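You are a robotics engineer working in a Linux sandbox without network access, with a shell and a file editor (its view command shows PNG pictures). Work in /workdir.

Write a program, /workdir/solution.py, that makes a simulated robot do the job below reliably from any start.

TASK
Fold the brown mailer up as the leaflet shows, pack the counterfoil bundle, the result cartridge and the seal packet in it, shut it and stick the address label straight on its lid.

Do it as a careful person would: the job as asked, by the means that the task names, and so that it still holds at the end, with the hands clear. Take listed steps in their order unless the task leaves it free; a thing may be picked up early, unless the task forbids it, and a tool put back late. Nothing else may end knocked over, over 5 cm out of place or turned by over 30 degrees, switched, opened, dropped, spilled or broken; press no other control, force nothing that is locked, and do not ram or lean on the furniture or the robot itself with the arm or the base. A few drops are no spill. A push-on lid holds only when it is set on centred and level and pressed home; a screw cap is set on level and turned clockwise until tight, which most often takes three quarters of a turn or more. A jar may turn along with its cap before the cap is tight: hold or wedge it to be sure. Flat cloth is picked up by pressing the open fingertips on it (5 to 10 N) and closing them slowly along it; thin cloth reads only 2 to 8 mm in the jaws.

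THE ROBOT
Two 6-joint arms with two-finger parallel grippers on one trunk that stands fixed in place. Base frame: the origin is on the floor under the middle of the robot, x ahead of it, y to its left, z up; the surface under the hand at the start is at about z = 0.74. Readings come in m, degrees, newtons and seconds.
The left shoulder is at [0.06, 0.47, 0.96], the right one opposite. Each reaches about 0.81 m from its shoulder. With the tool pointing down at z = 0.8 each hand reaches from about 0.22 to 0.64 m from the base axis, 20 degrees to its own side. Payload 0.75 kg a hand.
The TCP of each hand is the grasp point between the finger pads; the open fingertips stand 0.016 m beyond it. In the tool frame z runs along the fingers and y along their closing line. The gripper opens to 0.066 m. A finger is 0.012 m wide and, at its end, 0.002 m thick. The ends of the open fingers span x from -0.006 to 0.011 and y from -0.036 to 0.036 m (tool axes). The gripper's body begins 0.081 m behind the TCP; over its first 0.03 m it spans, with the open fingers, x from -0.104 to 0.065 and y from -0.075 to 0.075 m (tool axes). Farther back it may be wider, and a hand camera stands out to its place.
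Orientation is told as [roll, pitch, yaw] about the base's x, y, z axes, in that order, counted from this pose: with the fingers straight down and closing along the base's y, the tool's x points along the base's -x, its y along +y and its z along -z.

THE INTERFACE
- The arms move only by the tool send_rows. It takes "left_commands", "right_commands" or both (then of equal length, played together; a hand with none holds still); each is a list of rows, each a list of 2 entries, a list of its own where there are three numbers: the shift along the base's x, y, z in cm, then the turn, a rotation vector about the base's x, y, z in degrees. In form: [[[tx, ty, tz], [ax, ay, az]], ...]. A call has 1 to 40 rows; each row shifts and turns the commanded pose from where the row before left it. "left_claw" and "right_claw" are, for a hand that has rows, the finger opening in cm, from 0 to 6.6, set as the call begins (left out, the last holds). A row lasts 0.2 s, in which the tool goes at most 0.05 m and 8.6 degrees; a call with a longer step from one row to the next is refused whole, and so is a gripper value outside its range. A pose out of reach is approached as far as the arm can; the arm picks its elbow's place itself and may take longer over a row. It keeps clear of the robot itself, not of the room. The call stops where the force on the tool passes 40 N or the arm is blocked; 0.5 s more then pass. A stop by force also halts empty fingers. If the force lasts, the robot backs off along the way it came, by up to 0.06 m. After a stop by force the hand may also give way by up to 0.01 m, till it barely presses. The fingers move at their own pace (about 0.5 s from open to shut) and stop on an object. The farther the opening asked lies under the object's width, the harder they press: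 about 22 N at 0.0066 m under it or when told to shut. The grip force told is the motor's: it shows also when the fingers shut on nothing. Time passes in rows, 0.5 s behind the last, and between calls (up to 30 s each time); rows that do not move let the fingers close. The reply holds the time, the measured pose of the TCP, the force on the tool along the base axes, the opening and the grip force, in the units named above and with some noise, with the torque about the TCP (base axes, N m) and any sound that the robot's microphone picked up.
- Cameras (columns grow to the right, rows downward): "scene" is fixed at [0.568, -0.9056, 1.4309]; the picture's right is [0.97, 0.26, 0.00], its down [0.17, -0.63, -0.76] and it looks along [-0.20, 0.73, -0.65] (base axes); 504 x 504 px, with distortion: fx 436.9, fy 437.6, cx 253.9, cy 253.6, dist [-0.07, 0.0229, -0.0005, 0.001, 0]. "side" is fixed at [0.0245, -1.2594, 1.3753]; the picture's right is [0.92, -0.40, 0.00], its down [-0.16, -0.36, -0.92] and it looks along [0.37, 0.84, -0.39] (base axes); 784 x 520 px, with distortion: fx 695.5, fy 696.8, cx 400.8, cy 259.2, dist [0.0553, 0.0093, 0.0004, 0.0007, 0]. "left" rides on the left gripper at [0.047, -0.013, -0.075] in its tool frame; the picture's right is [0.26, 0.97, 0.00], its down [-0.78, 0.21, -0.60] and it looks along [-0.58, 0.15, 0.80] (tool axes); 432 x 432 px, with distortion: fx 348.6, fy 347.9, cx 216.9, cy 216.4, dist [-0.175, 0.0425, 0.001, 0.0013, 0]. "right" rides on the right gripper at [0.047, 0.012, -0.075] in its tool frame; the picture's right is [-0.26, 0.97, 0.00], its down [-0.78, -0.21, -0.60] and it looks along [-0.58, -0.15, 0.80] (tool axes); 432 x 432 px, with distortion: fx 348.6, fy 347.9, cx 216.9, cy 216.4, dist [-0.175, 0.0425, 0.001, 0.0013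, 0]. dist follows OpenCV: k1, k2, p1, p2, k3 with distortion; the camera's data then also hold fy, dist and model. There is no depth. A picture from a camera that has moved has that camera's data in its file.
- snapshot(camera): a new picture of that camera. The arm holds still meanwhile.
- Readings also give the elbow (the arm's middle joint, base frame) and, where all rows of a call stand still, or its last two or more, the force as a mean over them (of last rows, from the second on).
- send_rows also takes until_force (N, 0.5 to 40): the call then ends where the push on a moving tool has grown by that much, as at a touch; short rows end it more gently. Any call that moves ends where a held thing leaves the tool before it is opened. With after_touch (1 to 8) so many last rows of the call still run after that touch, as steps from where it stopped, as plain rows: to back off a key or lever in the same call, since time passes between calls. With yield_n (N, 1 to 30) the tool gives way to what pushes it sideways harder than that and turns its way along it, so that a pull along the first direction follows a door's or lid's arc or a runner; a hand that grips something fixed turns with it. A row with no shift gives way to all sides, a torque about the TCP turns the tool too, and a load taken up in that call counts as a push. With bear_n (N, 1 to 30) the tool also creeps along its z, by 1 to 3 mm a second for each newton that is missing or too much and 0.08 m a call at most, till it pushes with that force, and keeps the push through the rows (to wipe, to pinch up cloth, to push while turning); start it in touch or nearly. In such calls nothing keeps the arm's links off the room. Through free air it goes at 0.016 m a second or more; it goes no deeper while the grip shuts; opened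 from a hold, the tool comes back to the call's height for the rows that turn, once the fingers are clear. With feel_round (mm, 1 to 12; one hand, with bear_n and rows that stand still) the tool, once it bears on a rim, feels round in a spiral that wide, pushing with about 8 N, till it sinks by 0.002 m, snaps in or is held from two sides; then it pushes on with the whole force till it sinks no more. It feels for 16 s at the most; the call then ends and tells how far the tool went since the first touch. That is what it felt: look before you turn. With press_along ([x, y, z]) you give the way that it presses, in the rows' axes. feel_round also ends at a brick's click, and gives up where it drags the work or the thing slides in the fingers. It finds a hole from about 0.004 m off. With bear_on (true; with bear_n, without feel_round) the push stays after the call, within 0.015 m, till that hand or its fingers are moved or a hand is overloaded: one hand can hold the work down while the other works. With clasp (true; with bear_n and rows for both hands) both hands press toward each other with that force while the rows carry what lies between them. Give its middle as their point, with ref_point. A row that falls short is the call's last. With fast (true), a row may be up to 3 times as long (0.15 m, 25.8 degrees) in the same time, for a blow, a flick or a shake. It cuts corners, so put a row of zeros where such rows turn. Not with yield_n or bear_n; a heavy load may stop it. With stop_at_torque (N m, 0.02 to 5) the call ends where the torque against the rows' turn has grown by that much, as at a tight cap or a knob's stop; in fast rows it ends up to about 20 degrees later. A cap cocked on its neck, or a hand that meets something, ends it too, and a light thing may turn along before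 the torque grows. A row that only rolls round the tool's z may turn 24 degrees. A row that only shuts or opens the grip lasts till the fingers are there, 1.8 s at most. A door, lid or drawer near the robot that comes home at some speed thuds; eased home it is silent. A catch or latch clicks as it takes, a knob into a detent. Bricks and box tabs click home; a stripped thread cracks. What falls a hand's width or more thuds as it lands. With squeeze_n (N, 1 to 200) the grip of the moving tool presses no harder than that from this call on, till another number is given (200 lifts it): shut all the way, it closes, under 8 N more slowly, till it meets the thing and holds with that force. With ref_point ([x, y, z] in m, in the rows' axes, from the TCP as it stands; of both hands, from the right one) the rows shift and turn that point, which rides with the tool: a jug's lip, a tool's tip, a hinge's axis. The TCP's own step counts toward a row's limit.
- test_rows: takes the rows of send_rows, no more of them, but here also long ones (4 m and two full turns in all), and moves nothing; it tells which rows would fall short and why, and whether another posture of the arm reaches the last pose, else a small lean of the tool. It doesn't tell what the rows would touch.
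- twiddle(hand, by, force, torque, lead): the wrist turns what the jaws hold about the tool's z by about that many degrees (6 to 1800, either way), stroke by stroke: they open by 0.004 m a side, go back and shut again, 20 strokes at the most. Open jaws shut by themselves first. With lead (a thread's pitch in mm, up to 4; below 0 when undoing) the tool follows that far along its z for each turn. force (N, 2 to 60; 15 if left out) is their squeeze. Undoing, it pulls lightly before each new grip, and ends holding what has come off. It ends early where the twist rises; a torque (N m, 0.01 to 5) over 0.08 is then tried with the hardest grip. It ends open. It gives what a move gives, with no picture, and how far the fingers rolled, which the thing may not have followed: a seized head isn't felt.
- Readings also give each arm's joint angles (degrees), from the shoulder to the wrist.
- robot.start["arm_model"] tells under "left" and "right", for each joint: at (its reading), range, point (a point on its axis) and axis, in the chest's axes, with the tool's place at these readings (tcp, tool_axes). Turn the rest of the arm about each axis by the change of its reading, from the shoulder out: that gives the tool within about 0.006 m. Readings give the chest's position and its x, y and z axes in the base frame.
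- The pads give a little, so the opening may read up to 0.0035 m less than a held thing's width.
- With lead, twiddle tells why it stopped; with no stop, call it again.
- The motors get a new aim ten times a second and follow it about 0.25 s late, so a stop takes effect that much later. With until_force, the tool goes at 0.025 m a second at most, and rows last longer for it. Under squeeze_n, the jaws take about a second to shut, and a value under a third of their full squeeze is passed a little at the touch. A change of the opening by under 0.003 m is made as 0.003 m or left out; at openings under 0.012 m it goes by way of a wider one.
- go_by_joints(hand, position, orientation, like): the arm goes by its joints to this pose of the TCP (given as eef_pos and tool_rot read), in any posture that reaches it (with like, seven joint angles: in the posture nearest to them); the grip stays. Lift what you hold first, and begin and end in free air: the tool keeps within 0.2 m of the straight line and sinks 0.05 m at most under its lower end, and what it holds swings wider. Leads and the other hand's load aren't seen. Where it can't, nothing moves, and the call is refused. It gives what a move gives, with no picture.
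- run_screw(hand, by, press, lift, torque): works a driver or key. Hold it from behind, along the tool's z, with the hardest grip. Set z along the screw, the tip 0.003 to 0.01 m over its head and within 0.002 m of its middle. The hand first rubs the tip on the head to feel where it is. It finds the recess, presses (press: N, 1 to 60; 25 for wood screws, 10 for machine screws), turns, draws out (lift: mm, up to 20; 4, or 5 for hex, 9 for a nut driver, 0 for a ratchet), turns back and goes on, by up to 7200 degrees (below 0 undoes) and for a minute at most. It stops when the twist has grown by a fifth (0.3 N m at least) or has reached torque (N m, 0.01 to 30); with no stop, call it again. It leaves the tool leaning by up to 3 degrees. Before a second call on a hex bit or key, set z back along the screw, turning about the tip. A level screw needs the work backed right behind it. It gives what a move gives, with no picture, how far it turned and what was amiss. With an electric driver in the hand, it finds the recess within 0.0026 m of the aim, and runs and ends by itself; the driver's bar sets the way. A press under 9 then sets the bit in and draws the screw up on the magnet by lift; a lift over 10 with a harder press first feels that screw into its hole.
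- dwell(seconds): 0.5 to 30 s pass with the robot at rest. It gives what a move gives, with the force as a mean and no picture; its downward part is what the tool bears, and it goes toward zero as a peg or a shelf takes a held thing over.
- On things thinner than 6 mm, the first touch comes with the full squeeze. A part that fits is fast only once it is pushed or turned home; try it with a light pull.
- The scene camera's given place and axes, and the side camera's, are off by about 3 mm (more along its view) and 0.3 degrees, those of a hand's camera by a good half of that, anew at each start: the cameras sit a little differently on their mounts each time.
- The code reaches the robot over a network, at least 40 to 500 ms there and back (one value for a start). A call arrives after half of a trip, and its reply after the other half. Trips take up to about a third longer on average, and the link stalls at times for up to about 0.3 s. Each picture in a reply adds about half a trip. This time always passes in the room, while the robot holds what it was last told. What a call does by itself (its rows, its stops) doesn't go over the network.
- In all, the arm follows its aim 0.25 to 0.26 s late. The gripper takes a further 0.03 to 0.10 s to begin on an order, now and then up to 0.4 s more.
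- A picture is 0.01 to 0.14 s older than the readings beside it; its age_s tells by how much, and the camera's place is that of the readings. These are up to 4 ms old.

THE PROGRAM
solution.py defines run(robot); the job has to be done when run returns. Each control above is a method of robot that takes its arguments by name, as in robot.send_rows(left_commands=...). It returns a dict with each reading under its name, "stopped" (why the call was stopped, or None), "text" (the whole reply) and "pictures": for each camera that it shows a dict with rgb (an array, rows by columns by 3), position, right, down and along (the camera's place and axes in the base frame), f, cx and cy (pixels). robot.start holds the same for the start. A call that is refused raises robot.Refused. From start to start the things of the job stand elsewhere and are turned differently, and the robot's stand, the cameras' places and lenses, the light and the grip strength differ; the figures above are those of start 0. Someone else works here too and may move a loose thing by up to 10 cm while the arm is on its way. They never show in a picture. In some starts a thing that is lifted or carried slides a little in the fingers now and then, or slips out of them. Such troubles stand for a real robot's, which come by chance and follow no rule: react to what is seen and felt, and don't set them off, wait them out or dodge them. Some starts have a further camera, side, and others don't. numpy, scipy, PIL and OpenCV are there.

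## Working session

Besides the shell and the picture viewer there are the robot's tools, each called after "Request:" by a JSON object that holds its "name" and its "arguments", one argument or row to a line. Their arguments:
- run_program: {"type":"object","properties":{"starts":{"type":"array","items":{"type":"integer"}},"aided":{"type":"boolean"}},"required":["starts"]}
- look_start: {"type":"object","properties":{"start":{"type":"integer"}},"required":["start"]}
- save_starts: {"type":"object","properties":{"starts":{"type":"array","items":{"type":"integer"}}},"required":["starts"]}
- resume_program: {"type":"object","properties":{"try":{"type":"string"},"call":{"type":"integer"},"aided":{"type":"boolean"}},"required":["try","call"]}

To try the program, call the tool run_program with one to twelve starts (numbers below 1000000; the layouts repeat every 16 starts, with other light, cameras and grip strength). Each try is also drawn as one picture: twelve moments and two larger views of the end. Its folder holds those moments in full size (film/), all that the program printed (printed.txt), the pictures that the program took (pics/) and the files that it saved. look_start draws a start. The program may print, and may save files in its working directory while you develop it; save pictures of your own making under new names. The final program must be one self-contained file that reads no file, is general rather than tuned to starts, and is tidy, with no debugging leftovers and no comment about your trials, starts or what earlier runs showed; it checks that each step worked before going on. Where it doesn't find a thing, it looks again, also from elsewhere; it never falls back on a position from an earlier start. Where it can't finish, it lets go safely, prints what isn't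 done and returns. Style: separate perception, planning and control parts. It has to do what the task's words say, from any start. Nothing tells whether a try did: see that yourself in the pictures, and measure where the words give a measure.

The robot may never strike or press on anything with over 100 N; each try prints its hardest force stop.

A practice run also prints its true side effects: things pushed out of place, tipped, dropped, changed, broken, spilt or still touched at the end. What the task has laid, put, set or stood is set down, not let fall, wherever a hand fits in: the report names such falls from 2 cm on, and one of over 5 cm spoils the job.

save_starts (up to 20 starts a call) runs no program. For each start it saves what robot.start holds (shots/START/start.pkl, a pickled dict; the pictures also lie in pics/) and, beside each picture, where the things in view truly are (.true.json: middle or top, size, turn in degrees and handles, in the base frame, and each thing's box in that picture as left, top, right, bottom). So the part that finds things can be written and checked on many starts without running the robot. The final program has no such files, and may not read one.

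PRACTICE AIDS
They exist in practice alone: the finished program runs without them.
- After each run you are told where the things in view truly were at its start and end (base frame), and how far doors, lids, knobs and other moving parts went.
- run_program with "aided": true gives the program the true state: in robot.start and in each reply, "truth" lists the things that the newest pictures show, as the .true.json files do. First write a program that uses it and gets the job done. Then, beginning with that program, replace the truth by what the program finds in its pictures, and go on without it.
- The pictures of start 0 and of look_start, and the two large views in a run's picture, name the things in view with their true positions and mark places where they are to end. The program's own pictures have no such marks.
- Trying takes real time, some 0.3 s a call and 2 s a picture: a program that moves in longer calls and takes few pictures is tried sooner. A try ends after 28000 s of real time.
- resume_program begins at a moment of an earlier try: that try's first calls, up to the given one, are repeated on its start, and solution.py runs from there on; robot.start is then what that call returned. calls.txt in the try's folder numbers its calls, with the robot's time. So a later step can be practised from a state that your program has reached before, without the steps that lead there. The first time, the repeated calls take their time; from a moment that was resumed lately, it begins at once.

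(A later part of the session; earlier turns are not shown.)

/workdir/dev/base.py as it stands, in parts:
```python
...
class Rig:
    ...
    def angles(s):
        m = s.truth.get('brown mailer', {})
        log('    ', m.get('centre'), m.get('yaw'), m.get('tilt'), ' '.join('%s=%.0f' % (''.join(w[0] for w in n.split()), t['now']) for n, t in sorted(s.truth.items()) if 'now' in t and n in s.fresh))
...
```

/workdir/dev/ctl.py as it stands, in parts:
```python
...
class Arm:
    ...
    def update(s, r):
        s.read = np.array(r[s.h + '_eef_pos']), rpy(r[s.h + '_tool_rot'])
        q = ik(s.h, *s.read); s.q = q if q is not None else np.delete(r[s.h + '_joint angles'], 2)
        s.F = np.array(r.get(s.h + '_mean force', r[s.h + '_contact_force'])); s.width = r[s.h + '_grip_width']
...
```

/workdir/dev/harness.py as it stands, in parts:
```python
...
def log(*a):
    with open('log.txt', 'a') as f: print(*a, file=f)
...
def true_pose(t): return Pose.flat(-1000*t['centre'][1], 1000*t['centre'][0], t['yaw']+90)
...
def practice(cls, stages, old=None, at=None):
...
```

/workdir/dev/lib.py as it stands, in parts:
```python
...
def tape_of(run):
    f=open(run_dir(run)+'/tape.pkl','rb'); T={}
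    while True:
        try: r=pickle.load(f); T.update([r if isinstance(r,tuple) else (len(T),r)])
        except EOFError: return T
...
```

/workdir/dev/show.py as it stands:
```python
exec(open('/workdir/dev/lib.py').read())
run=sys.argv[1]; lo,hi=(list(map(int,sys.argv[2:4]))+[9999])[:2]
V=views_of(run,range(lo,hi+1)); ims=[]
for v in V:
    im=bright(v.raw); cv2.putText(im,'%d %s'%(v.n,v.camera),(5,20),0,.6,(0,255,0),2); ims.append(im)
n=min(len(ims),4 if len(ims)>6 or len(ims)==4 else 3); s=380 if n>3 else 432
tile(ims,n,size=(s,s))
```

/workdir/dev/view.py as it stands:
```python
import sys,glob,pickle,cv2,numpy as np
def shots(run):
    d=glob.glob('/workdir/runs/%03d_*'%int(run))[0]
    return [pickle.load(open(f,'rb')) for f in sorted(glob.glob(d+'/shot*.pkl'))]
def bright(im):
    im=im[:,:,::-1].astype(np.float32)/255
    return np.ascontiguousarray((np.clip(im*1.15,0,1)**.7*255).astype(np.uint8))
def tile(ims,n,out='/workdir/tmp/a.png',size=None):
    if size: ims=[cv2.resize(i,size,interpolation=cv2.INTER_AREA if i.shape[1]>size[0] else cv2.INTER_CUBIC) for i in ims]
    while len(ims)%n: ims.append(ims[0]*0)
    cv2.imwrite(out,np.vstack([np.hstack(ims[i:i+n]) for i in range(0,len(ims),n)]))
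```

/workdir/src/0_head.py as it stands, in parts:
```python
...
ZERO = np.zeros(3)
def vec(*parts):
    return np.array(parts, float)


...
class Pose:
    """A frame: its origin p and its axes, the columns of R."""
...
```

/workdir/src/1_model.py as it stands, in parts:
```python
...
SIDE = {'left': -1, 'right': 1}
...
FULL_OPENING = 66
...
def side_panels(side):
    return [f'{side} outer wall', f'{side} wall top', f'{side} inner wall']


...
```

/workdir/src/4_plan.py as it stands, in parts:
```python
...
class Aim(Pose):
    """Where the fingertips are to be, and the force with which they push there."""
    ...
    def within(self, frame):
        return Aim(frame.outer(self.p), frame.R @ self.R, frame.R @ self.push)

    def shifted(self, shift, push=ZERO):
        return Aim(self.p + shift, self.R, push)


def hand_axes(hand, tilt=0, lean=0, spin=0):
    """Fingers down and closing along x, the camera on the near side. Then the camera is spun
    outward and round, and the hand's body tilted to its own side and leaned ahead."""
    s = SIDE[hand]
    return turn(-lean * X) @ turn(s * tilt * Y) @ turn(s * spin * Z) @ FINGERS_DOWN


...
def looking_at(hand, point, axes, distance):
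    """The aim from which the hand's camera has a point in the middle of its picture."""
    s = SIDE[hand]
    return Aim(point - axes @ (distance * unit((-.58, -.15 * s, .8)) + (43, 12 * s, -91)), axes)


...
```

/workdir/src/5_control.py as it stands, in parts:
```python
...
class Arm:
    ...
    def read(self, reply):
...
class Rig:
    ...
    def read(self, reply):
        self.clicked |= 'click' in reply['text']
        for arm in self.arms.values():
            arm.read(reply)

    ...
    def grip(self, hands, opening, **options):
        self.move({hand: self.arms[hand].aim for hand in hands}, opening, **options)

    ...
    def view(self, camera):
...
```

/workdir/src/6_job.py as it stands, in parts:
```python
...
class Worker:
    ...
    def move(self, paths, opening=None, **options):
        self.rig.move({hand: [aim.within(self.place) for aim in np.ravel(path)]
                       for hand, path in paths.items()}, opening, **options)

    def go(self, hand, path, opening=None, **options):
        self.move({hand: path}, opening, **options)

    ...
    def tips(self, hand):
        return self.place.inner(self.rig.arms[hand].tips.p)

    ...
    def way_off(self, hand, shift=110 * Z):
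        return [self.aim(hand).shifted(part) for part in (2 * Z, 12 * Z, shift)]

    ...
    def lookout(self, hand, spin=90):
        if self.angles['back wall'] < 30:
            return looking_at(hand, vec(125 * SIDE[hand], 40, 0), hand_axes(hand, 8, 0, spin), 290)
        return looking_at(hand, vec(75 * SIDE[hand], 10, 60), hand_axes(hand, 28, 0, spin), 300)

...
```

Request:
{"name": "resume_program", "arguments": {
  "try": "058_start3",
  "call": 205,
  "aided": true
}}

```text
start 3: the program ran to its end; ended at 444 s after 34 calls; force stops 0; side effects: returns box left back ear is still touched; picture: runs/059_start3/film.png
truly, at the start (base frame, m): brown mailer middle [0.337, -0.001, 0.741], turned -89.0 degrees; counterfoil bundle middle [0.413, 0.277, 0.748], turned 15.0 degrees; brown mailer inside top [0.341, -0.001, 0.743], turned -89.0 degrees; result cartridge middle [0.472, 0.382, 0.748], turned -10.0 degrees; seal packet middle [0.528, 0.241, 0.748], turned 38.0 degrees; address label middle [0.43, -0.353, 0.815], turned -99.0 degrees; brown mailer left inner wall middle [0.334, 0.191, 0.741], turned to -0.0 degrees (shut 90.0, open 0.0); brown mailer right front ear middle [0.255, -0.11, 0.741], turned to -0.0 degrees (shut 90.0, open 0.0); brown mailer front wall middle [0.253, -0.002, 0.741], turned to -0.0 degrees (shut 90.0, open 0.0); brown mailer right outer wall middle [0.338, -0.122, 0.741], turned to -0.0 degrees (shut 90.0, open 0.0); brown mailer left wall top middle [0.335, 0.156, 0.741], turned to -0.0 degrees (shut 90.0, open 0.0); brown mailer right wall top middle [0.338, -0.158, 0.741], turned to -0.0 degrees (shut 90.0, open 0.0); brown mailer right inner wall middle [0.339, -0.193, 0.741], turned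 to -0.0 degrees (shut 90.0, open 0.0); brown mailer right back ear middle [0.42, -0.108, 0.741], turned to 0.0 degrees (shut 90.0, open 0.0); brown mailer left outer wall middle [0.335, 0.12, 0.741], turned to -0.0 degrees (shut 90.0, open 0.0); brown mailer left back ear middle [0.418, 0.107, 0.741], turned to 0.0 degrees (shut 90.0, open 0.0)
truly, at the end (base frame, m): brown mailer middle [0.381, 0.0, 0.742], turned -86.0 degrees; counterfoil bundle middle [0.412, 0.278, 0.748], turned 15.0 degrees; brown mailer inside top [0.385, 0.0, 0.743], turned -86.0 degrees; result cartridge middle [0.472, 0.382, 0.748], turned -10.0 degrees; seal packet middle [0.528, 0.241, 0.748], turned 38.0 degrees; address label middle [0.43, -0.353, 0.815], turned -99.0 degrees; brown mailer left back ear middle [0.403, 0.089, 0.772], turned to 84.7 degrees (shut 90.0, open 0.0); brown mailer left front ear middle [0.344, 0.083, 0.774], turned to 90.2 degrees (shut 90.0, open 0.0); brown mailer left outer wall middle [0.373, 0.118, 0.754], turned to 22.7 degrees (shut 90.0, open 0.0); brown mailer left wall top middle [0.371, 0.151, 0.768], turned to 2.9 degrees (shut 90.0, open 0.0); brown mailer right wall top middle [0.386, -0.085, 0.808], turned to 70.2 degrees (shut 90.0, open 0.0); brown mailer left lid wing middle [0.423, 0.104, 0.856], turned to 0.1 degrees (shut 90.0, open 0.0); brown mailer right front ear middle [0.355, -0.087, 0.774], turned to 89.5 degrees (shut 90.0, open 0.0); brown mailer left inner wall middle [0.369, 0.179, 0.789], turned to 11.9 degrees (shut 90.0, open 0.0); brown mailer right lid wing middle [0.437, -0.097, 0.856], turned to -1.4 degrees (shut 90.0, open 0.0); brown mailer right inner wall middle [0.386, -0.079, 0.777], turned to 105.3 degrees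 (shut 90.0, open 0.0)
truly, parts that move: brown mailer left inner wall turns from 90 (shut) to 0 (open) degrees: -0 at the start, -0 to 12 on the way, 11.9 at the end; brown mailer right front ear turns from 90 (shut) to 0 (open) degrees: -0 at the start, -0 to 90.7 on the way, 89.5 at the end; brown mailer front wall turns from 90 (shut) to 0 (open) degrees: -0 at the start, -0 to 90 on the way, 90 at the end; brown mailer right outer wall turns from 90 (shut) to 0 (open) degrees: -0 at the start, -0 to 90.4 on the way, 89.6 at the end; brown mailer left wall top turns from 90 (shut) to 0 (open) degrees: -0 at the start, -0 to 3 on the way, 2.9 at the end; brown mailer right wall top turns from 90 (shut) to 0 (open) degrees: -0 at the start, -0 to 99.2 on the way, 70.2 at the end; brown mailer right inner wall turns from 90 (shut) to 0 (open) degrees: -0 at the start, -0 to 111.4 on the way, 105.3 at the end; brown mailer right back ear turns from 90 (shut) to 0 (open) degrees: 0 at the start, 0 to 90 on the way, 89.5 at the end
```

```bash
cd /workdir && ./lg 059 205 | grep -v -e ' locate' -e ' rise' -e roll_side | cut -c1-200
```

```text
206 seat_tab |R 78,-9,23 e-1,-1,1 F4,-3,2 w29 | lbe=90 lfe=90 low=25 lwt=3 rbe=90 rfe=90 riw=59 row=90 rwt=99 fw=90 bw=91 LID=90 box=-3,378,-1 cb=-278,412,8,105,0 rc=-382,472,8,80,0 sp=-241,
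207 seat_tab |R 75,-10,10 e-1,-1,1 F4,-3,4 w36 | top=98.7 d=32.1 w=35.7
208 seat_tab |R 84,-10,11 e1,1,2 F-5,4,-1 w8 | riw=111 rwt=69 top=69.2 d=6.5 w=8.3
209 seat_tab |R 83,-12,30 e-1,-3,0 F-1,-1,-6 w14 | riw=106 box=0,378,0 tilt=2 top=70.0 d=11.3 w=14.5
210 seat_tab |R 85,-15,3 e3,-4,-3 F-8,0,9 w16 | lbe=86 riw=108 box=4,377,1 tilt=0 top=69.6 d=9.4 w=15.9
211 seat_tab |R 82,-12,5 e2,0,-2 F4,-3,2 w20 | top=69.7 d=9.4 w=20.0
212 seat_tab |R 80,-12,43 e0,0,1 F-2,0,-3 w20 | top=69.7 d=9.6 w=20.0
213 seat_tab |R 83,-13,43 e2,0,1 F0,0,-4 w12 | top=69.7 d=10.0 w=12.4
214 seat_tab |R 82,-12,44 e1,1,2 F-2,3,-3 w20 | top=69.7 d=10.1 w=20.5
215 seat_tab |R 75,-12,9 e-1,0,0 F5,-4,2 w31 | top=69.7 d=10.2 w=30.6
216 seat_tab |R 85,-12,9 e3,3,0 F5,-3,2 w8 | lbe=90 riw=111 box=-3,381,1 top=69.0 d=6.5 w=8.3
217 seat_tab |R 83,-14,32 e-2,0,2 F-1,2,-3 w14 | lbe=88 riw=105 box=-1,380,1 top=70.2 d=11.8 w=14.3
218 seat_tab |R 86,-19,3 e4,-5,-3 F-5,-1,13 w16 | lbe=86 riw=109 box=4,379,2 top=69.4 d=8.4 w=16.1
219 seat_tab |R 84,-14,5 e3,-1,-2 F3,-2,1 w20 | riw=104 top=69.8 d=13.7 w=20.0
220 seat_tab |R 81,-14,42 e0,-1,0 F-2,2,-5 w20 | riw=91 top=69.4 d=28.8 w=20.5
221 seat_tab |R 79,-14,43 e-1,0,1 F-4,4,-3 w21 | top=69.4 d=29.9 w=20.7
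222 seat_tab |R 79,-14,43 e-1,0,1 F-4,4,-4 w21 | top=69.4 d=29.9 w=20.7
223 seat_tab |R 76,-16,9 e0,0,0 F3,-3,2 w30 | top=70.1 d=27.1 w=29.9
224 seat_tab |R 85,-14,8 e4,3,-1 F5,-3,3 w8 | lbe=88 riw=111 box=-3,382,2 top=68.6 d=6.5 w=8.5
225 seat_tab |R 84,-17,32 e-1,1,2 F-2,2,-4 w14 | riw=106 box=-1,383,2 top=69.8 d=11.1 w=14.5
226 seat_tab |R 87,-24,3 e6,-5,-3 F-7,0,15 w16 | lbe=84 low=23 riw=110 fw=85 box=4,381,4 top=69.2 d=7.7 w=16.1
227 seat_tab |R 82,-19,6 e3,0,-1 F4,-3,2 w20 | riw=107 top=69.7 d=10.5 w=20.0
228 seat_tab |R 80,-17,43 e1,2,1 F-1,1,-5 w20 | top=69.7 d=10.6 w=20.0
229 seat_tab |R 81,-16,44 e2,3,2 F-4,4,-2 w17 | top=69.6 d=11.0 w=16.6
230 seat_tab |R 80,-17,44 e1,2,2 F1,0,-4 w20 | top=69.8 d=11.1 w=19.8
231 seat_tab |R 75,-17,9 e0,2,0 F5,-3,2 w30 | top=69.9 d=11.3 w=29.7
232 seat_tab |R 78,-26,84 e-1,2,0 F-5,5,-2 w30 | top=70.0 d=11.3 w=29.7
233 seat_tab |R 77,-27,82 e0,0,-2 F4,-4,1 w0 | top=70.0 d=11.4 w=0.0
234 seat_tab |R 79,-28,73 e1,-1,-1 F-1,1,3 w0 | top=70.1 d=11.5 w=0.0
235 seat_tab |R 79,-30,65 e1,-3,-4 F-1,0,2 w0 | top=70.1 d=11.5 w=0.0
236 seat_tab |R 79,-30,63 e0,-3,-5 F-3,3,7 w0 | top=70.1 d=11.6 w=0.0
237 seat_tab |R 78,-30,62 e0,-3,-6 F-4,2,11 w0 | riw=105 top=70.3 d=11.7 w=0.0
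238 seat_tab |R 75,-38,109 e-1,0,1 F-5,5,-1 w0 | liw=12 top=70.2 d=11.8 w=0.0
EXC Failure('check') [('seatr', 1372), ('ok', 1364)]
```

```bash
cd /workdir
./ed 6 <<'E'
        """Squeezes a rolled side, strokes its tab down across the slot, and presses that home."""
.....
        self.angles.update(zip(side_panels(hand), (89.5, 87, 92.5)))
=====
        """Squeezes a rolled side slowly, bearing down till its tab finds the slot, and presses that home."""
        def astride(x, z, force=0):
            return Aim((SIDE[hand] * x, -10, z), hand_axes(hand, 0, -3, 180), -force * Z)

        def follow():
            self.place *= Pose((self.tips(hand)[0] - 85 * SIDE[hand]) * X)

        self.go(hand, astride(76, 22), 29, step=5)
        self.go(hand, astride(73, 10), 35, step=5)
        self.go(hand, astride(80, 10), 0, rest=2)
        follow()
        self.go(hand, astride(85, 15), 14)
        for squeeze in (3, 5, 7, 9, 11, 13, 15, 18):
            self.go(hand, astride(85, 13, min(2 * squeeze, 9 + squeeze / 3)), 0, rest=3, squeeze_n=squeeze)
        self.rig.grip([hand], 0, squeeze_n=5, rest=3)
        follow()
        self.rig.grip([hand], 16, squeeze_n=200)
        self.go(hand, [astride(85, 60), astride(85, 84).shifted(-8 * Y)], 20)
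        self.rig.clicked = False
        self.go(hand, astride(83.5, 84).shifted(-8 * Y), 0)
        for z, force in ((74, 0), (69, 3), (68, 8), (68, 13)):
            self.go(hand, astride(83.5, z).shifted(-8 * Y, -force * Z), step=3, rest=2)
        self.go(hand, self.way_off(hand, vec(0, -10, 40)))
        self.angles.update(zip(side_panels(hand), (89.5, 87, 92.5)))
E
./res 058 seatr && python3 dev/mock.py | tail -1
```

```text
== seatr at call 205
mock ok 348 calls 627 s
```

Request:
{"name": "resume_program", "arguments": {
  "try": "058_start3",
  "call": 205,
  "aided": true
}}

```text
start 3: the program ran to its end; ended at 484 s after 66 calls; force stops 0; side effects: returns box right side is still touched; returns box right inner is still touched; picture: runs/060_start3/film.png
truly, at the start (base frame, m): brown mailer middle [0.337, -0.001, 0.741], turned -89.0 degrees; counterfoil bundle middle [0.413, 0.277, 0.748], turned 15.0 degrees; brown mailer inside top [0.341, -0.001, 0.743], turned -89.0 degrees; result cartridge middle [0.472, 0.382, 0.748], turned -10.0 degrees; seal packet middle [0.528, 0.241, 0.748], turned 38.0 degrees; address label middle [0.43, -0.353, 0.815], turned -99.0 degrees; brown mailer left inner wall middle [0.334, 0.191, 0.741], turned to -0.0 degrees (shut 90.0, open 0.0); brown mailer right front ear middle [0.255, -0.11, 0.741], turned to -0.0 degrees (shut 90.0, open 0.0); brown mailer front wall middle [0.253, -0.002, 0.741], turned to -0.0 degrees (shut 90.0, open 0.0); brown mailer right outer wall middle [0.338, -0.122, 0.741], turned to -0.0 degrees (shut 90.0, open 0.0); brown mailer left wall top middle [0.335, 0.156, 0.741], turned to -0.0 degrees (shut 90.0, open 0.0); brown mailer right wall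 top middle [0.338, -0.158, 0.741], turned to -0.0 degrees (shut 90.0, open 0.0); brown mailer right inner wall middle [0.339, -0.193, 0.741], turned to -0.0 degrees (shut 90.0, open 0.0); brown mailer right back ear middle [0.42, -0.108, 0.741], turned to 0.0 degrees (shut 90.0, open 0.0); brown mailer left outer wall middle [0.335, 0.12, 0.741], turned to -0.0 degrees (shut 90.0, open 0.0); brown mailer left back ear middle [0.418, 0.107, 0.741], turned to 0.0 degrees (shut 90.0, open 0.0)
truly, at the end (base frame, m): brown mailer middle [0.38, 0.005, 0.742], turned -91.0 degrees; counterfoil bundle middle [0.412, 0.278, 0.748], turned 15.0 degrees; brown mailer inside top [0.384, 0.005, 0.743], turned -91.0 degrees; result cartridge middle [0.472, 0.382, 0.748], turned -10.0 degrees; seal packet middle [0.528, 0.241, 0.748], turned 38.0 degrees; address label middle [0.43, -0.353, 0.815], turned -99.0 degrees; brown mailer right wall top middle [0.379, -0.08, 0.806], turned to 94.1 degrees (shut 90.0, open 0.0); brown mailer right inner wall middle [0.379, -0.077, 0.774], turned to 86.3 degrees (shut 90.0, open 0.0); brown mailer right outer wall middle [0.379, -0.084, 0.774], turned to 90.3 degrees (shut 90.0, open 0.0); brown mailer right back ear middle [0.408, -0.081, 0.773], turned to 89.8 degrees (shut 90.0, open 0.0); brown mailer right front ear middle [0.351, -0.08, 0.773], turned to 89.8 degrees (shut 90.0, open 0.0); brown mailer left wall top middle [0.382, 0.09, 0.806], turned to 94.9 degrees (shut 90.0, open 0.0); brown mailer right lid wing middle [0.433, -0.097, 0.856], turned to -1.4 degrees (shut 90.0, open 0.0); brown mailer left front ear middle [0.353, 0.09, 0.773], turned to 89.5 degrees (shut 90.0, open 0.0); brown mailer left lid wing middle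 [0.435, 0.105, 0.856], turned to 0.1 degrees (shut 90.0, open 0.0); brown mailer left inner wall middle [0.382, 0.086, 0.774], turned to 84.5 degrees (shut 90.0, open 0.0)
truly, parts that move: brown mailer left inner wall turns from 90 (shut) to 0 (open) degrees: -0 at the start, -0 to 109.9 on the way, 84.5 at the end; brown mailer right front ear turns from 90 (shut) to 0 (open) degrees: -0 at the start, -0 to 90 on the way, 89.8 at the end; brown mailer front wall turns from 90 (shut) to 0 (open) degrees: -0 at the start, -0 to 90 on the way, 90 at the end; brown mailer right outer wall turns from 90 (shut) to 0 (open) degrees: -0 at the start, -0 to 90.4 on the way, 90.3 at the end; brown mailer left wall top turns from 90 (shut) to 0 (open) degrees: -0 at the start, -0 to 99.3 on the way, 94.9 at the end; brown mailer right wall top turns from 90 (shut) to 0 (open) degrees: -0 at the start, -0 to 99.2 on the way, 94.1 at the end; brown mailer right inner wall turns from 90 (shut) to 0 (open) degrees: -0 at the start, -0 to 110.7 on the way, 86.3 at the end; brown mailer right back ear turns from 90 (shut) to 0 (open) degrees: 0 at the start, 0 to 90 on the way, 89.8 at the end
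```

```bash
cd /workdir && ./lg 060 207 | grep -v -e ' locate' -e ' rise' -e roll_side | cut -c1-200
```

```text
207 seat_tab |R 74,-9,11 e-1,-1,1 F4,-3,4 w36 | top=98.7 d=32.6 w=35.7
208 seat_tab |R 85,-10,12 e1,1,2 F-4,4,-1 w8 | riw=111 rwt=69 box=-5,379,0 top=69.4 d=6.4 w=8.3
209 seat_tab |R 84,-12,15 e0,-1,0 F-8,5,-5 w15 | riw=106 top=69.8 d=11.1 w=14.7
210 seat_tab |R 83,-12,10 e0,-3,-3 F-2,0,6 w13 | box=-3,378,-1 top=69.7 d=10.8 w=13.1
211 seat_tab |R 83,-12,8 e0,-4,-5 F-5,2,8 w12 | riw=108 top=69.7 d=9.4 w=12.0
212 seat_tab |R 84,-12,7 e1,-4,-6 F-3,0,8 w10 | top=69.4 d=7.9 w=10.3
213 seat_tab |R 84,-14,7 e1,-4,-6 F-5,2,10 w9 | riw=110 top=69.7 d=6.6 w=8.7
214 seat_tab |R 84,-14,7 e1,-4,-6 F-5,3,14 w9 | top=70.1 d=6.5 w=8.7
215 seat_tab |R 84,-14,6 e1,-4,-7 F-5,2,14 w9 | top=70.5 d=6.6 w=8.7
216 seat_tab |R 84,-14,6 e1,-4,-7 F-5,1,9 w8 | riw=108 rwt=72 top=71.6 d=6.5 w=8.5
217 seat_tab |R 85,-14,6 e1,-4,-7 F-4,2,12 w8 | top=72.5 d=6.6 w=8.5
218 seat_tab |R 85,-15,4 e1,-5,-9 F-6,4,7 w9 | riw=106 rwt=74 top=73.9 d=6.5 w=9.2
219 seat_tab |R 87,-15,3 e4,-5,-10 F-4,1,12 w17 | top=74.4 d=7.7 w=16.8
220 seat_tab |R 85,-17,85 e0,-1,1 F-6,4,-3 w20 | riw=104 rlw=-2 top=75.4 d=7.7 w=19.8
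221 seat_tab |R 84,-18,84 e1,-2,0 F4,-4,0 w0 | rwt=76 top=75.6 d=7.7 w=0.0
222 seat_tab |R 84,-18,73 e1,-2,-1 F0,0,3 w0 | top=75.9 d=7.7 w=0.0
223 seat_tab |R 84,-19,69 e1,-2,0 F4,-3,9 w0 | riw=99 rwt=81 top=80.7 d=7.7 w=0.0
   !! ['heard: click']
224 seat_tab |R 83,-19,68 e0,-2,0 F2,-3,14 w0 | riw=89 rwt=90 top=90.0 d=7.7 w=0.0
225 seat_tab |R 83,-19,67 e0,-2,-1 F3,-1,18 w0 | riw=85 rwt=94 top=94.4 d=7.7 w=0.0
226 seat_tab |R 85,-26,110 e1,1,2 F-4,4,-2 w0 | top=94.4 d=7.8 w=0.0
== rolll at call 226
229  SEE ag0.77 err -0.1,-0.2,0.4 fw~90 bw~90 lfe~89 lbe~92 low~27 lwt~6 rfe~89 rbe~92 row~90 rwt~87 riw~92
238  SEE ag0.86 err 2.8,-0.8,-0.1 bw~89 liw~5
== seatl at call 249
250 seat_tab |L -76,-10,24 e-1,2,2 F-5,-3,3 w30 | top=98.8 d=34.7 w=30.4
251 seat_tab |L -73,-10,11 e-1,1,1 F-4,-3,4 w34 | top=98.6 d=34.4 w=34.5
252 seat_tab |L -85,-10,12 e-4,3,2 F-1,1,0 w10 | liw=110 lwt=69 top=68.6 d=8.2 w=10.1
253 seat_tab |L -86,-13,16 e-1,1,1 F6,5,-4 w14 | box=0,382,-1 top=69.7 d=8.1 w=14.5
254 seat_tab |L -86,-13,14 e-1,0,1 F2,1,11 w9 | liw=100 lwt=80 top=80.2 d=6.6 w=9.0
   !! ['heard: click']
255 seat_tab |L -86,-14,13 e-1,0,0 F3,2,12 w9 | top=80.5 d=6.6 w=9.0
256 seat_tab |L -86,-14,11 e-1,0,-2 F3,2,12 w9 | top=80.9 d=6.5 w=9.0
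257 seat_tab |L -86,-14,10 e-1,-1,-3 F3,3,11 w9 | top=81.2 d=6.6 w=9.0
258 seat_tab |L -86,-14,10 e-1,-1,-3 F3,2,14 w8 | top=81.3 d=6.5 w=8.5
259 seat_tab |L -86,-14,10 e-1,-1,-3 F4,3,12 w8 | top=81.3 d=6.5 w=8.5
260 seat_tab |L -86,-14,10 e-1,-1,-3 F0,0,15 w8 | lwt=82 top=81.6 d=6.5 w=8.5
261 seat_tab |L -86,-14,10 e-1,-1,-3 F4,3,18 w8 | liw=98 top=81.9 d=6.5 w=8.5
262 seat_tab |L -86,-14,10 e-1,-1,-3 F4,3,17 w8 | top=82.3 d=6.5 w=8.5
263 seat_tab |L -89,-17,3 e-5,-4,-10 F1,1,11 w16 | top=83.3 d=6.6 w=16.3
264 seat_tab |L -84,-22,84 e1,-2,0 F6,4,-3 w20 | liw=96 top=83.2 d=7.8 w=20.2
265 seat_tab |L -83,-23,83 e0,-2,-1 F-6,-4,1 w0 | top=83.2 d=7.8 w=0.0
266 seat_tab |L -83,-22,73 e0,-1,-1 F1,0,2 w0 | top=83.2 d=7.8 w=0.0
267 seat_tab |L -83,-22,68 e0,-2,-1 F2,0,7 w0 | liw=94 lwt=85 top=85.0 d=7.7 w=0.0
268 seat_tab |L -83,-22,67 e0,-2,-1 F-1,0,12 w0 | liw=85 lwt=94 top=94.5 d=7.7 w=0.0
269 seat_tab |L -83,-22,67 e1,-2,-1 F1,1,19 w0 | top=94.5 d=7.8 w=0.0
270 seat_tab |L -83,-32,107 e0,-1,-1 F4,3,-3 w0 | top=94.9 d=7.7 w=0.0
EXC Failure('check') [('seatl', 1373), ('ok', 1363)]
```

```bash
cd /workdir
./ed 6 <<'E'
        self.go(hand, astride(76, 22), 29, step=5)
=====
        self.rig.clicked = False
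        self.go(hand, astride(76, 22), 29, step=5)
#####
        for squeeze in (3, 5, 7, 9, 11, 13, 15, 18):
.....
        self.angles.update(zip(side_panels(hand), (89.5, 87, 92.5)))
=====
        for squeeze in (3, 5, 7, 9, 11, 14, 18, 5):
            if not self.rig.clicked:
                self.go(hand, astride(85, 13, min(2 * squeeze, 9 + squeeze / 3)), 0, rest=3, squeeze_n=squeeze)
        follow()
        self.go(hand, astride(85, 7), 16, squeeze_n=200)
        self.go(hand, [astride(85, 60), astride(85, 84).shifted(-8 * Y)], 20)
        self.go(hand, astride(83.5, 84).shifted(-8 * Y), 0)
        self.go(hand, [astride(83.5, z).shifted(-8 * Y, -force * Z) for z, force in ((74, 0), (69, 3), (68, 11))],
                step=2.5, rest=3)
        self.go(hand, self.way_off(hand, vec(0, -10, 40)))
        self.angles.update(zip(side_panels(hand), (90, 94, 85.5)))
E
./res 060 seatl && python3 dev/mock.py | tail -1
```

```text
== seatl at call 249
mock ok 340 calls 616 s
```

Request:
{"name": "resume_program", "arguments": {
  "try": "060_start3",
  "call": 249,
  "aided": true
}}

```text
start 3: the program ran to its end; ended at 584 s after 76 calls; force stops 0; side effects: none; picture: runs/061_start3/film.png
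truly, at the start (base frame, m): brown mailer middle [0.337, -0.001, 0.741], turned -89.0 degrees; counterfoil bundle middle [0.413, 0.277, 0.748], turned 15.0 degrees; brown mailer inside top [0.341, -0.001, 0.743], turned -89.0 degrees; result cartridge middle [0.472, 0.382, 0.748], turned -10.0 degrees; seal packet middle [0.528, 0.241, 0.748], turned 38.0 degrees; address label middle [0.43, -0.353, 0.815], turned -99.0 degrees; brown mailer left inner wall middle [0.334, 0.191, 0.741], turned to -0.0 degrees (shut 90.0, open 0.0); brown mailer right front ear middle [0.255, -0.11, 0.741], turned to -0.0 degrees (shut 90.0, open 0.0); brown mailer front wall middle [0.253, -0.002, 0.741], turned to -0.0 degrees (shut 90.0, open 0.0); brown mailer right outer wall middle [0.338, -0.122, 0.741], turned to -0.0 degrees (shut 90.0, open 0.0); brown mailer left wall top middle [0.335, 0.156, 0.741], turned to -0.0 degrees (shut 90.0, open 0.0); brown mailer right wall top middle [0.338, -0.158, 0.741], turned to -0.0 degrees (shut 90.0, open 0.0); brown mailer right inner wall middle [0.339, -0.193, 0.741], turned to -0.0 degrees (shut 90.0, open 0.0); brown mailer right back ear middle [0.42, -0.108, 0.741], turned to 0.0 degrees (shut 90.0, open 0.0); brown mailer left outer wall middle [0.335, 0.12, 0.741], turned to -0.0 degrees (shut 90.0, open 0.0); brown mailer left back ear middle [0.418, 0.107, 0.741], turned to 0.0 degrees (shut 90.0, open 0.0)
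truly, at the end (base frame, m): brown mailer middle [0.391, -0.002, 0.741], turned -91.0 degrees; counterfoil bundle middle [0.412, 0.278, 0.748], turned 15.0 degrees; brown mailer inside top [0.395, -0.002, 0.743], turned -91.0 degrees; result cartridge middle [0.472, 0.382, 0.748], turned -10.0 degrees; seal packet middle [0.528, 0.241, 0.748], turned 38.0 degrees; address label middle [0.43, -0.353, 0.815], turned -99.0 degrees; label feeder middle [0.475, -0.36, 0.777], turned -99.0 degrees; brown mailer right wall top middle [0.39, -0.087, 0.806], turned to 93.0 degrees (shut 90.0, open 0.0); brown mailer left wall top middle [0.392, 0.084, 0.806], turned to 93.9 degrees (shut 90.0, open 0.0); brown mailer right outer wall middle [0.39, -0.09, 0.774], turned to 89.6 degrees (shut 90.0, open 0.0); brown mailer right inner wall middle [0.391, -0.083, 0.775], turned to 86.3 degrees (shut 90.0, open 0.0); brown mailer left outer wall middle [0.392, 0.087, 0.774], turned to 89.6 degrees (shut 90.0, open 0.0); brown mailer left front ear middle [0.363, 0.084, 0.773], turned to 89.5 degrees (shut 90.0, open 0.0); brown mailer right lid wing middle [0.392, -0.073, 0.781], turned to 103.2 degrees (shut 90.0, open 0.0); brown mailer left inner wall middle [0.392, 0.08, 0.774], turned to 85.5 degrees (shut 90.0, open 0.0); brown mailer left back ear middle [0.42, 0.083, 0.772], turned to 89.5 degrees (shut 90.0, open 0.0)
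truly, parts that move: brown mailer left inner wall turns from 90 (shut) to 0 (open) degrees: -0 at the start, -0 to 110.5 on the way, 85.5 at the end; brown mailer right front ear turns from 90 (shut) to 0 (open) degrees: -0 at the start, -0 to 89.5 on the way, 89.5 at the end; brown mailer front wall turns from 90 (shut) to 0 (open) degrees: -0 at the start, -0 to 90 on the way, 89.2 at the end; brown mailer right outer wall turns from 90 (shut) to 0 (open) degrees: -0 at the start, -0 to 90.4 on the way, 89.6 at the end; brown mailer left wall top turns from 90 (shut) to 0 (open) degrees: -0 at the start, -0 to 99.3 on the way, 93.9 at the end; brown mailer right wall top turns from 90 (shut) to 0 (open) degrees: -0 at the start, -0 to 99.2 on the way, 93 at the end; brown mailer right inner wall turns from 90 (shut) to 0 (open) degrees: -0 at the start, -0 to 110.7 on the way, 86.3 at the end; brown mailer right back ear turns from 90 (shut) to 0 (open) degrees: 0 at the start, 0 to 89.5 on the way, 89.5 at the end
```

```bash
cd /workdir && ./lg 061 250 | grep -v -e ' locate' -e ' rise' -e roll_side | cut -c1-200
```

```text
250 seat_tab |L -76,-10,23 e0,2,1 F-5,-3,1 w29 | fw=90 lbe=90 lfe=90 liw=57 low=90 lwt=99 riw=86 row=90 rwt=94 bw=90 LID=89 box=-1,380,-1 cb=-278,412,8,105,0 rc=-382,472,8,80,0 sp=-241,528,8
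251 seat_tab |L -73,-10,12 e0,2,2 F-6,-4,4 w35 | top=98.6 d=35.3 w=35.4
252 seat_tab |L -85,-9,13 e-5,4,3 F0,2,1 w8 | liw=110 lwt=70 box=0,382,-1 top=69.6 d=6.4 w=8.3
253 seat_tab |L -86,-14,15 e-1,0,0 F5,4,-3 w14 | top=69.6 d=8.3 w=14.3
254 seat_tab |L -86,-14,13 e-1,-1,0 F3,1,9 w9 | liw=101 lwt=79 top=79.2 d=6.5 w=9.0
255 seat_tab |L -86,-15,12 e-1,-1,-1 F2,1,11 w9 | lwt=81 top=80.6 d=6.6 w=9.0
   !! ['heard: click']
256 seat_tab |L -89,-17,4 e-3,-3,-3 F-1,-1,2 w16 | liw=98 top=81.8 d=7.0 w=16.1
257 seat_tab |L -86,-22,83 e0,-1,-1 F4,2,-2 w20 | top=81.8 d=7.7 w=20.0
258 seat_tab |L -84,-23,84 e1,-1,0 F-5,-4,0 w0 | top=81.8 d=7.7 w=0.0
259 seat_tab |L -84,-24,68 e0,-2,0 F1,1,16 w0 | liw=85 lwt=94 top=94.4 d=7.7 w=0.0
260 seat_tab |L -85,-34,106 e-1,-2,-2 F4,4,-3 w0 | top=94.7 d=7.8 w=0.0
261 seatl |L -171,-32,130 e0,1,0 F5,4,-1 w0 | top=94.7 d=7.8 w=0.0
267  SEE ag0.75 err 0.8,-0.2,0.1 fw~90 bw~89 lfe~89 lbe~92 low~90 lwt~94 liw~86 rfe~89 rbe~92 row~90 rwt~87 riw~92
== flaps at call 267
272  SEE ag0.77 err -1.0,-0.4,-0.4 bw~88 l~2
274 bend_tuck |R -27,-20,152 e4,3,-4 F-1,1,6 w66 | l=2 tf=116 LID=91
275 bend_tuck |R 261,-22,240 e0,-1,0 F-3,4,1 w66 | l=0 tf=58 LID=89
277  SEE ag0.82 err 1.0,-0.6,0.1 tf~59
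279 fold_wing |R 54,44,117 e3,0,-3 F4,-5,2 w46 | rbe=90 rlw=132
280 fold_wing |R 48,44,118 e3,0,-2 F4,-4,3 w22 | rlw=150
281 fold_wing |R 48,53,118 e6,3,-2 F7,-5,3 w6 | rlw=172 bw=88 box=-3,382,-1 tilt=2
283 fold_lid_fl |L -59,57,119 e-1,3,-1 F-2,-1,1 w2 | l=2
285 fold_lid_fl |L -153,53,116 e0,1,-4 F2,4,-5 w30 | bw=90
287  SEE ag0.67 err 1.9,0.2,-0.6 fw~93 bw~86 l~4 rlw~172
289 fold_wing |L -50,50,117 e-3,0,-3 F-4,-5,3 w46 | llw=138 bw=87
290 fold_wing |L -43,48,118 e-2,0,-2 F-4,-5,2 w22 | llw=155 box=-5,384,-2
291 fold_wing |L -43,55,118 e-6,3,-2 F-7,-7,3 w7 | llw=172 tilt=4
294 free_wings |L -43,56,117 e-7,5,-3 F-6,-3,2 w7 |R 48,56,118 e7,4,-2 F8,-5,5 w6 | l=4 bw=85
295 free_wings |L -44,35,118 e-1,-1,-2 F4,6,-5 w34 |R 52,34,117 e1,-1,-2 F-3,5,-3 w34 | llw=139 l=0 rlw=134 LID=91 bw=91 box=-4,394,-1 tilt=1
296 free_wings |L -167,29,119 e0,-1,-1 F3,5,-5 w50 |R 170,27,119 e2,0,-1 F-2,5,-4 w50 | llw=100 rlw=104 box=-1,395,-1
299  SEE ag0.84 err -0.2,-1.2,-0.4 fw~91 bw~88 l~2 llw~97 rlw~102
== shut at call 300
304  SEE ag0.80 err 0.5,-0.5,-0.3 
306 tuck_in |R 5,39,155 e-1,-2,1 F0,0,6 w52 | tf=108
307 tuck_in |R 5,26,151 e-1,-4,-1 F-8,7,3 w36 | l=6 tf=112 LID=96
308 tuck_in |R 5,4,142 e0,-1,5 F-6,5,4 w37 | l=20 tf=109 LID=111
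309 tuck_in |R 5,-15,122 e0,-4,3 F-5,2,4 w36 | l=39 LID=131
310 tuck_in |R 5,-21,107 e-1,-5,4 F0,0,4 w38 | l=49 tf=111 LID=140
311 tuck_in |R 4,-28,89 e-1,-7,-4 F0,-2,6 w40 | l=64 tf=106 LID=155
312 tuck_in |R 6,-28,78 e1,-1,-1 F1,0,13 w47 | l=70 LID=161
313 tuck_in |R 6,-25,81 e1,2,1 F1,0,10 w57 | fw=88 l=68 tf=104 LID=159
314 tuck_in |R 4,-51,140 e1,-2,0 F-2,1,-4 w58 | l=62 LID=153 box=1,394,-1
316  SEE ag0.87 err 0.8,1.2,-0.1 fw~88 bw~92 l~60 tf~107
== press at call 317
320 press_lid |R 0,-24,65 e5,1,-3 F3,-1,19 w48 | l=92 tf=88 LID=3 box=7,392,-1
324  SEE ag0.80 err -0.2,1.2,0.1 l~84 tf~90
== end at call 324
```

```bash
cd /workdir && cat > tmp/t.py <<'E'
exec(open('/workdir/dev/lib.py').read())
T=tape_of('061')
for n in range(312,327):
    if n not in T: continue
    t={x['name'].replace('brown mailer ',''):x for x in T[n].get('truth',[])}
    print(n,T[n].get('time'),{''.join(w[0] for w in k.split()):v['now'] for k,v in t.items() if 'now' in v and any(s in k for s in('lid','tuck','front wall','back wall'))})
print([ (k,v) for k,v in t.items() if 'lid' in k or 'label' in k or 'goal' in k][:6])
E
python3 tmp/t.py; python3 dev/show.py 061 316 326
```

```text
312 561.8 {'tf': 105.0, 'llw': 99.5, 'l': 70.4, 'fw': 89.4, 'rlw': 103.3}
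313 562.6 {'tf': 103.9, 'llw': 99.5, 'l': 67.5, 'fw': 87.8, 'rlw': 103.3}
314 564.6 {'llw': 99.5, 'tf': 105.1, 'l': 61.6, 'bw': 90.8, 'rlw': 103.2}
315 567.2 {'llw': 99.5, 'l': 61.6, 'tf': 105.3, 'bw': 90.8, 'fw': 88.2}
316 None {'llw': 99.5, 'l': 61.6, 'tf': 105.3, 'bw': 90.8, 'fw': 88.2}
317 None {'llw': 99.5, 'l': 61.6, 'tf': 105.3, 'bw': 90.8, 'fw': 88.2}
318 569.7 {'llw': 99.5, 'l': 61.6, 'tf': 105.3}
319 573.9 {'l': 61.6, 'tf': 105.3, 'rlw': 103.2, 'llw': 99.5, 'fw': 88.2, 'bw': 90.8}
320 577.7 {'l': 91.5, 'tf': 88.1, 'fw': 89.2, 'rlw': 103.2, 'llw': 99.4, 'bw': 91.2}
321 579.5 {'l': 91.5, 'fw': 89.2, 'tf': 88.1, 'llw': 99.4}
322 583.1 {'rlw': 103.2}
323 None {'rlw': 103.2}
324 None {'rlw': 103.2}
325 None {'rlw': 103.2}
[('address label', {'name': 'address label', 'centre': [0.43, -0.353, 0.815], 'size': [0.055, 0.075, 0.0], 'yaw': -99.0, 'tilt': 0, 'foot_top_z': [0.815, 0.816]}), ('label feeder', {'name': 'label feeder', 'centre': [0.475, -0.36, 0.777], 'size': [0.12, 0.118, 0.075], 'yaw': -99.0, 'tilt': 0, 'foot_top_z': [0.74, 0.815]}), ('right lid wing', {'name': 'brown mailer right lid wing', 'centre': [0.392, -0.073, 0.781], 'handles': [[0.384, -0.068, 0.757]], 'moves': 'turns', 'axis': [1.0, -0.01, 0.05], 'pivot': [0.393, -0.079, 0.804], 'now': 103.2, 'shut_open': [90.0, 0.0]})]
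```

View /workdir/tmp/a.png

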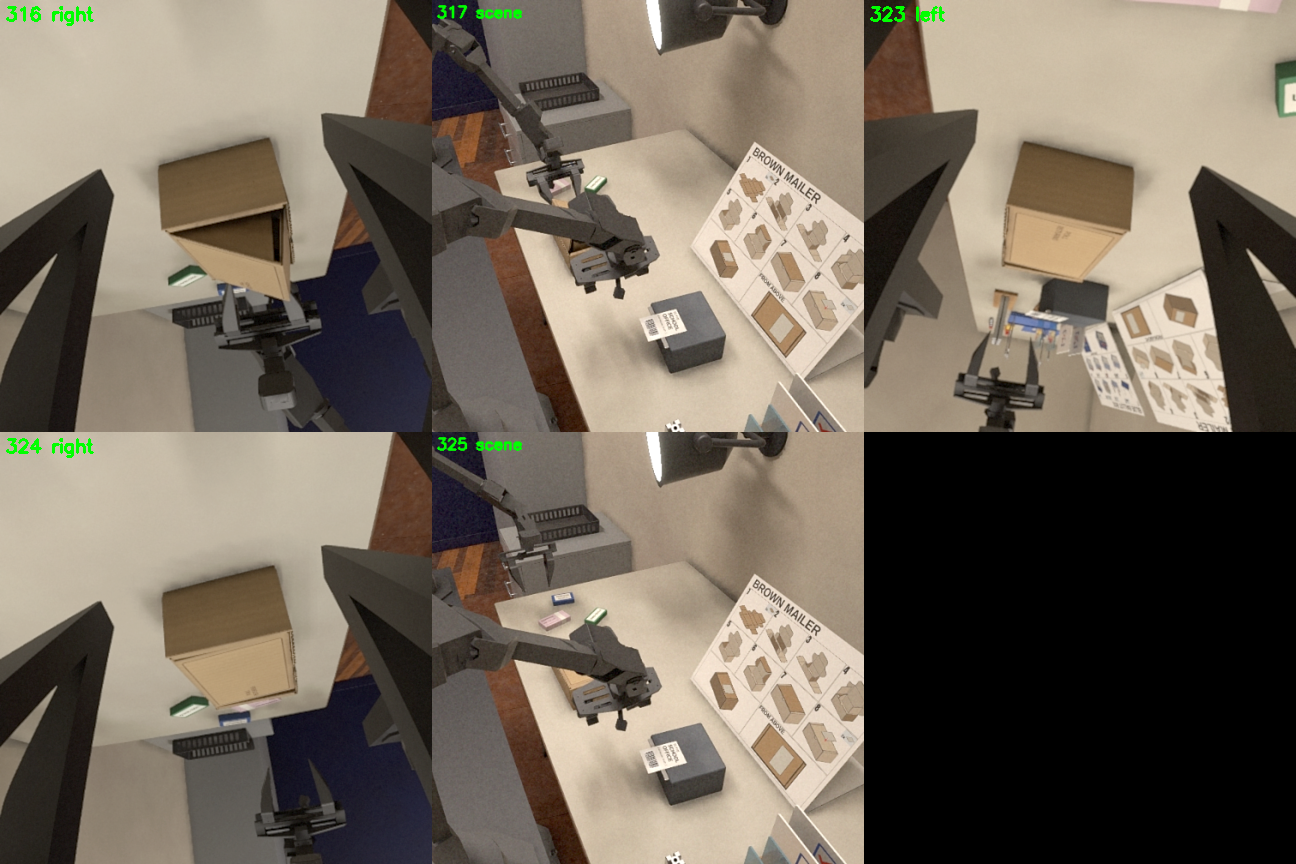

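View /workdir/runs/061_start3/film.png

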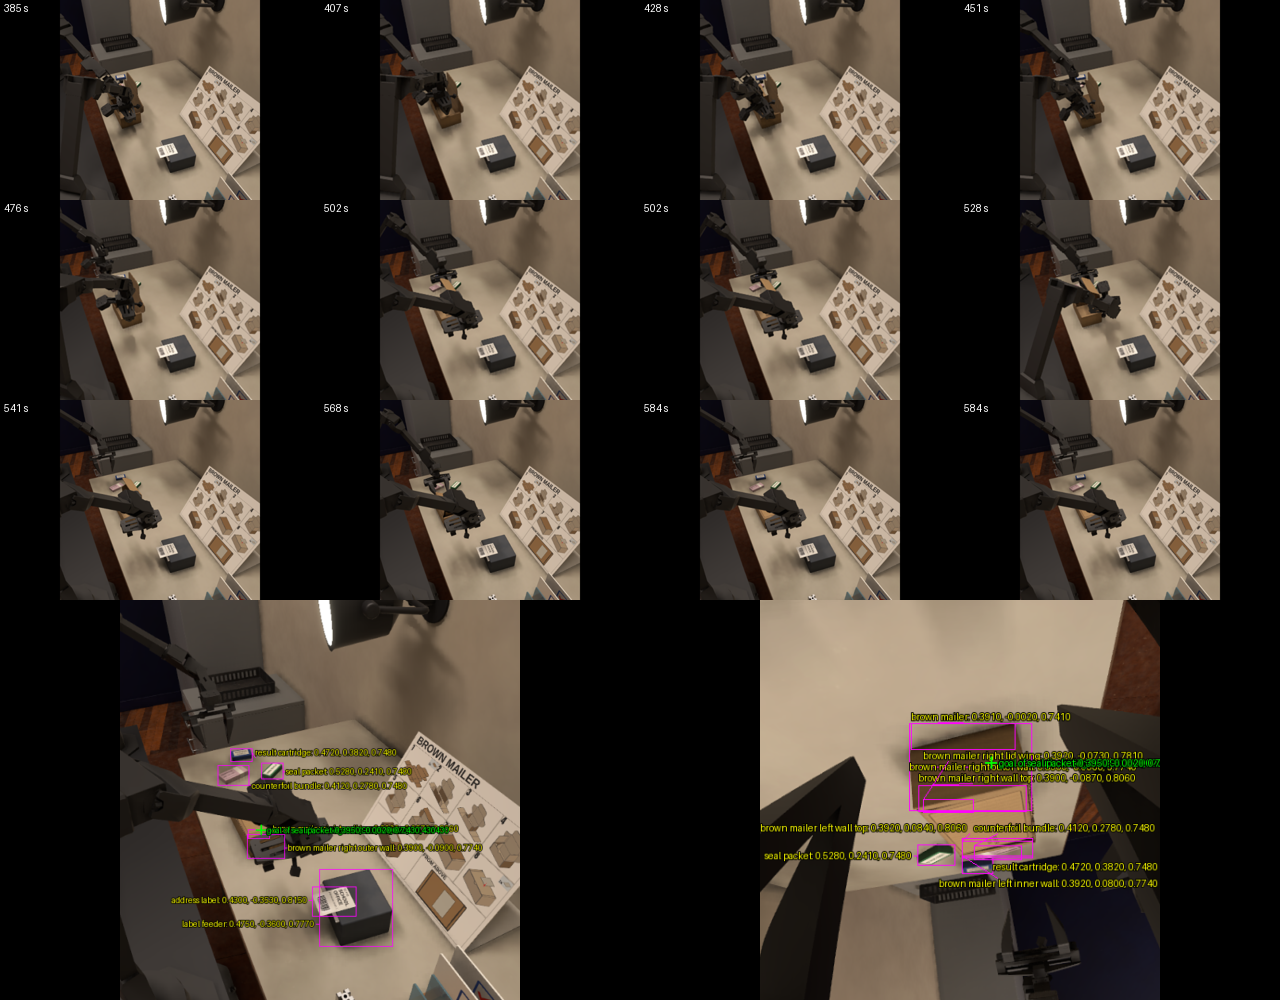

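```bash
cd /workdir
cat > dev/x7.py <<'E'
def lab(job,tape): return tape.shift*true_pose(tape.truth['address label'])*Pose(75*Z)
def lt(tape): log('   L', {k:v for k,v in tape.truth['address label'].items() if k!='name'} if 'address label' in tape.fresh else None)
def end(job,tape):
    rig=job.rig; P=lab(job,tape); job.P=P
    rig.move({'right':looking_at('right',ZERO,hand_axes('right',0,15,10),230).within(P),'left':looking_at('left',68*Z,hand_axes('left',0,20,0),220).within(job.place)},rest=1)
    rig.view('right'); rig.view('left')
    rig.move({'right':looking_at('right',ZERO,hand_axes('right',0,-25,20),220).within(P)},rest=1); rig.view('right'); lt(tape)
def pin(y,z,pitch=25): return Aim((0,y,z),hand_axes('right',0,pitch-90,90))
def pick(job,tape):
    rig=job.rig; P=job.P
    rig.move({'right':[pin(-80,50).within(P),pin(-60,12).within(P)],'left':looking_at('left',-30*Y,hand_axes('left',35,0,90),330).within(P)},26,rest=1)
    rig.view('right'); rig.view('left')
    rig.move({'right':pin(-25,0).within(P)},step=6,rest=1); rig.view('right'); lt(tape)
    rig.grip(['right'],0,rest=2); rig.view('right'); rig.view('left'); lt(tape)
    for y,z in((-29,6),(-33,16),(-40,32),(-50,55)):
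        rig.move({'right':pin(y,z).within(P)},step=3,rest=1); rig.view('left'); lt(tape)
    rig.view('right'); rig.view('scene')
def put(job,tape):
    rig=job.rig
    def at(y,z,p=18): return pin(y,z,p).shifted(22*X)
    job.go('left',looking_at('left',vec(22,0,80),hand_axes('left',40,0,90),260))
    job.go('right',[at(-25,150).shifted(150*X),at(-25,150),at(-25,130)],rest=2); rig.view('left'); lt(tape)
def put2(job,tape):
    rig=job.rig
    def at(y,z,p=18): return pin(y,z,p).shifted(22*X)
    for z in (110,95,84,74):
        job.go('right',at(-25,z),step=4,rest=1); rig.view('left'); lt(tape)
    def pr(y,z,f=0): return Aim((22,y,z),hand_axes('left',0,10,0),-f*Z)
    job.go('left',[pr(25,150).shifted(-100*X),pr(25,110),pr(25,74)],36)
    job.go('left',pr(25,67,7),step=3,rest=2); rig.view('scene'); lt(tape)
    job.go('right',at(-25,77),8,rest=1); rig.view('scene'); lt(tape)
    for y,z in((-32,78),(-42,80),(-60,84)):
        job.go('right',at(y,z),step=3,rest=1); rig.view('left'); lt(tape)
    job.go('right',at(-70,140).shifted(150*X)); job.go('left',job.way_off('left',60*Z))
    job.go('left',looking_at('left',68*Z,hand_axes('left',0,20,0),220),FULL_OPENING,rest=1); rig.view('left'); rig.view('scene'); lt(tape)
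JOB,STAGES=Folder,[end,pick,put,put2]; run=practice(JOB,STAGES)
E
cat res; ./res 061 end x7 && python3 dev/mock.py | tail -12
```

```text
#!/bin/bash
# res RUN STAGE [x-file] : build a solution that resumes RUN at STAGE
cd /workdir; ./build ${3:-x4}; echo "run=practice(JOB,STAGES,'$1','$2')" >> solution.py; grep "== $2 at" runs/$1*/log.txt
== end at call 324
== end at call 0 EXC Failure('the left hand cannot reach [ 21. 345. 177.]') [('end', 1361), ('move', 787), ('plan_rows', 771), ('<genexpr>', 771), ('rows_needed', 717), ('way_to', 713), ('reach', 705)] mock ok 1 calls 0 s
```

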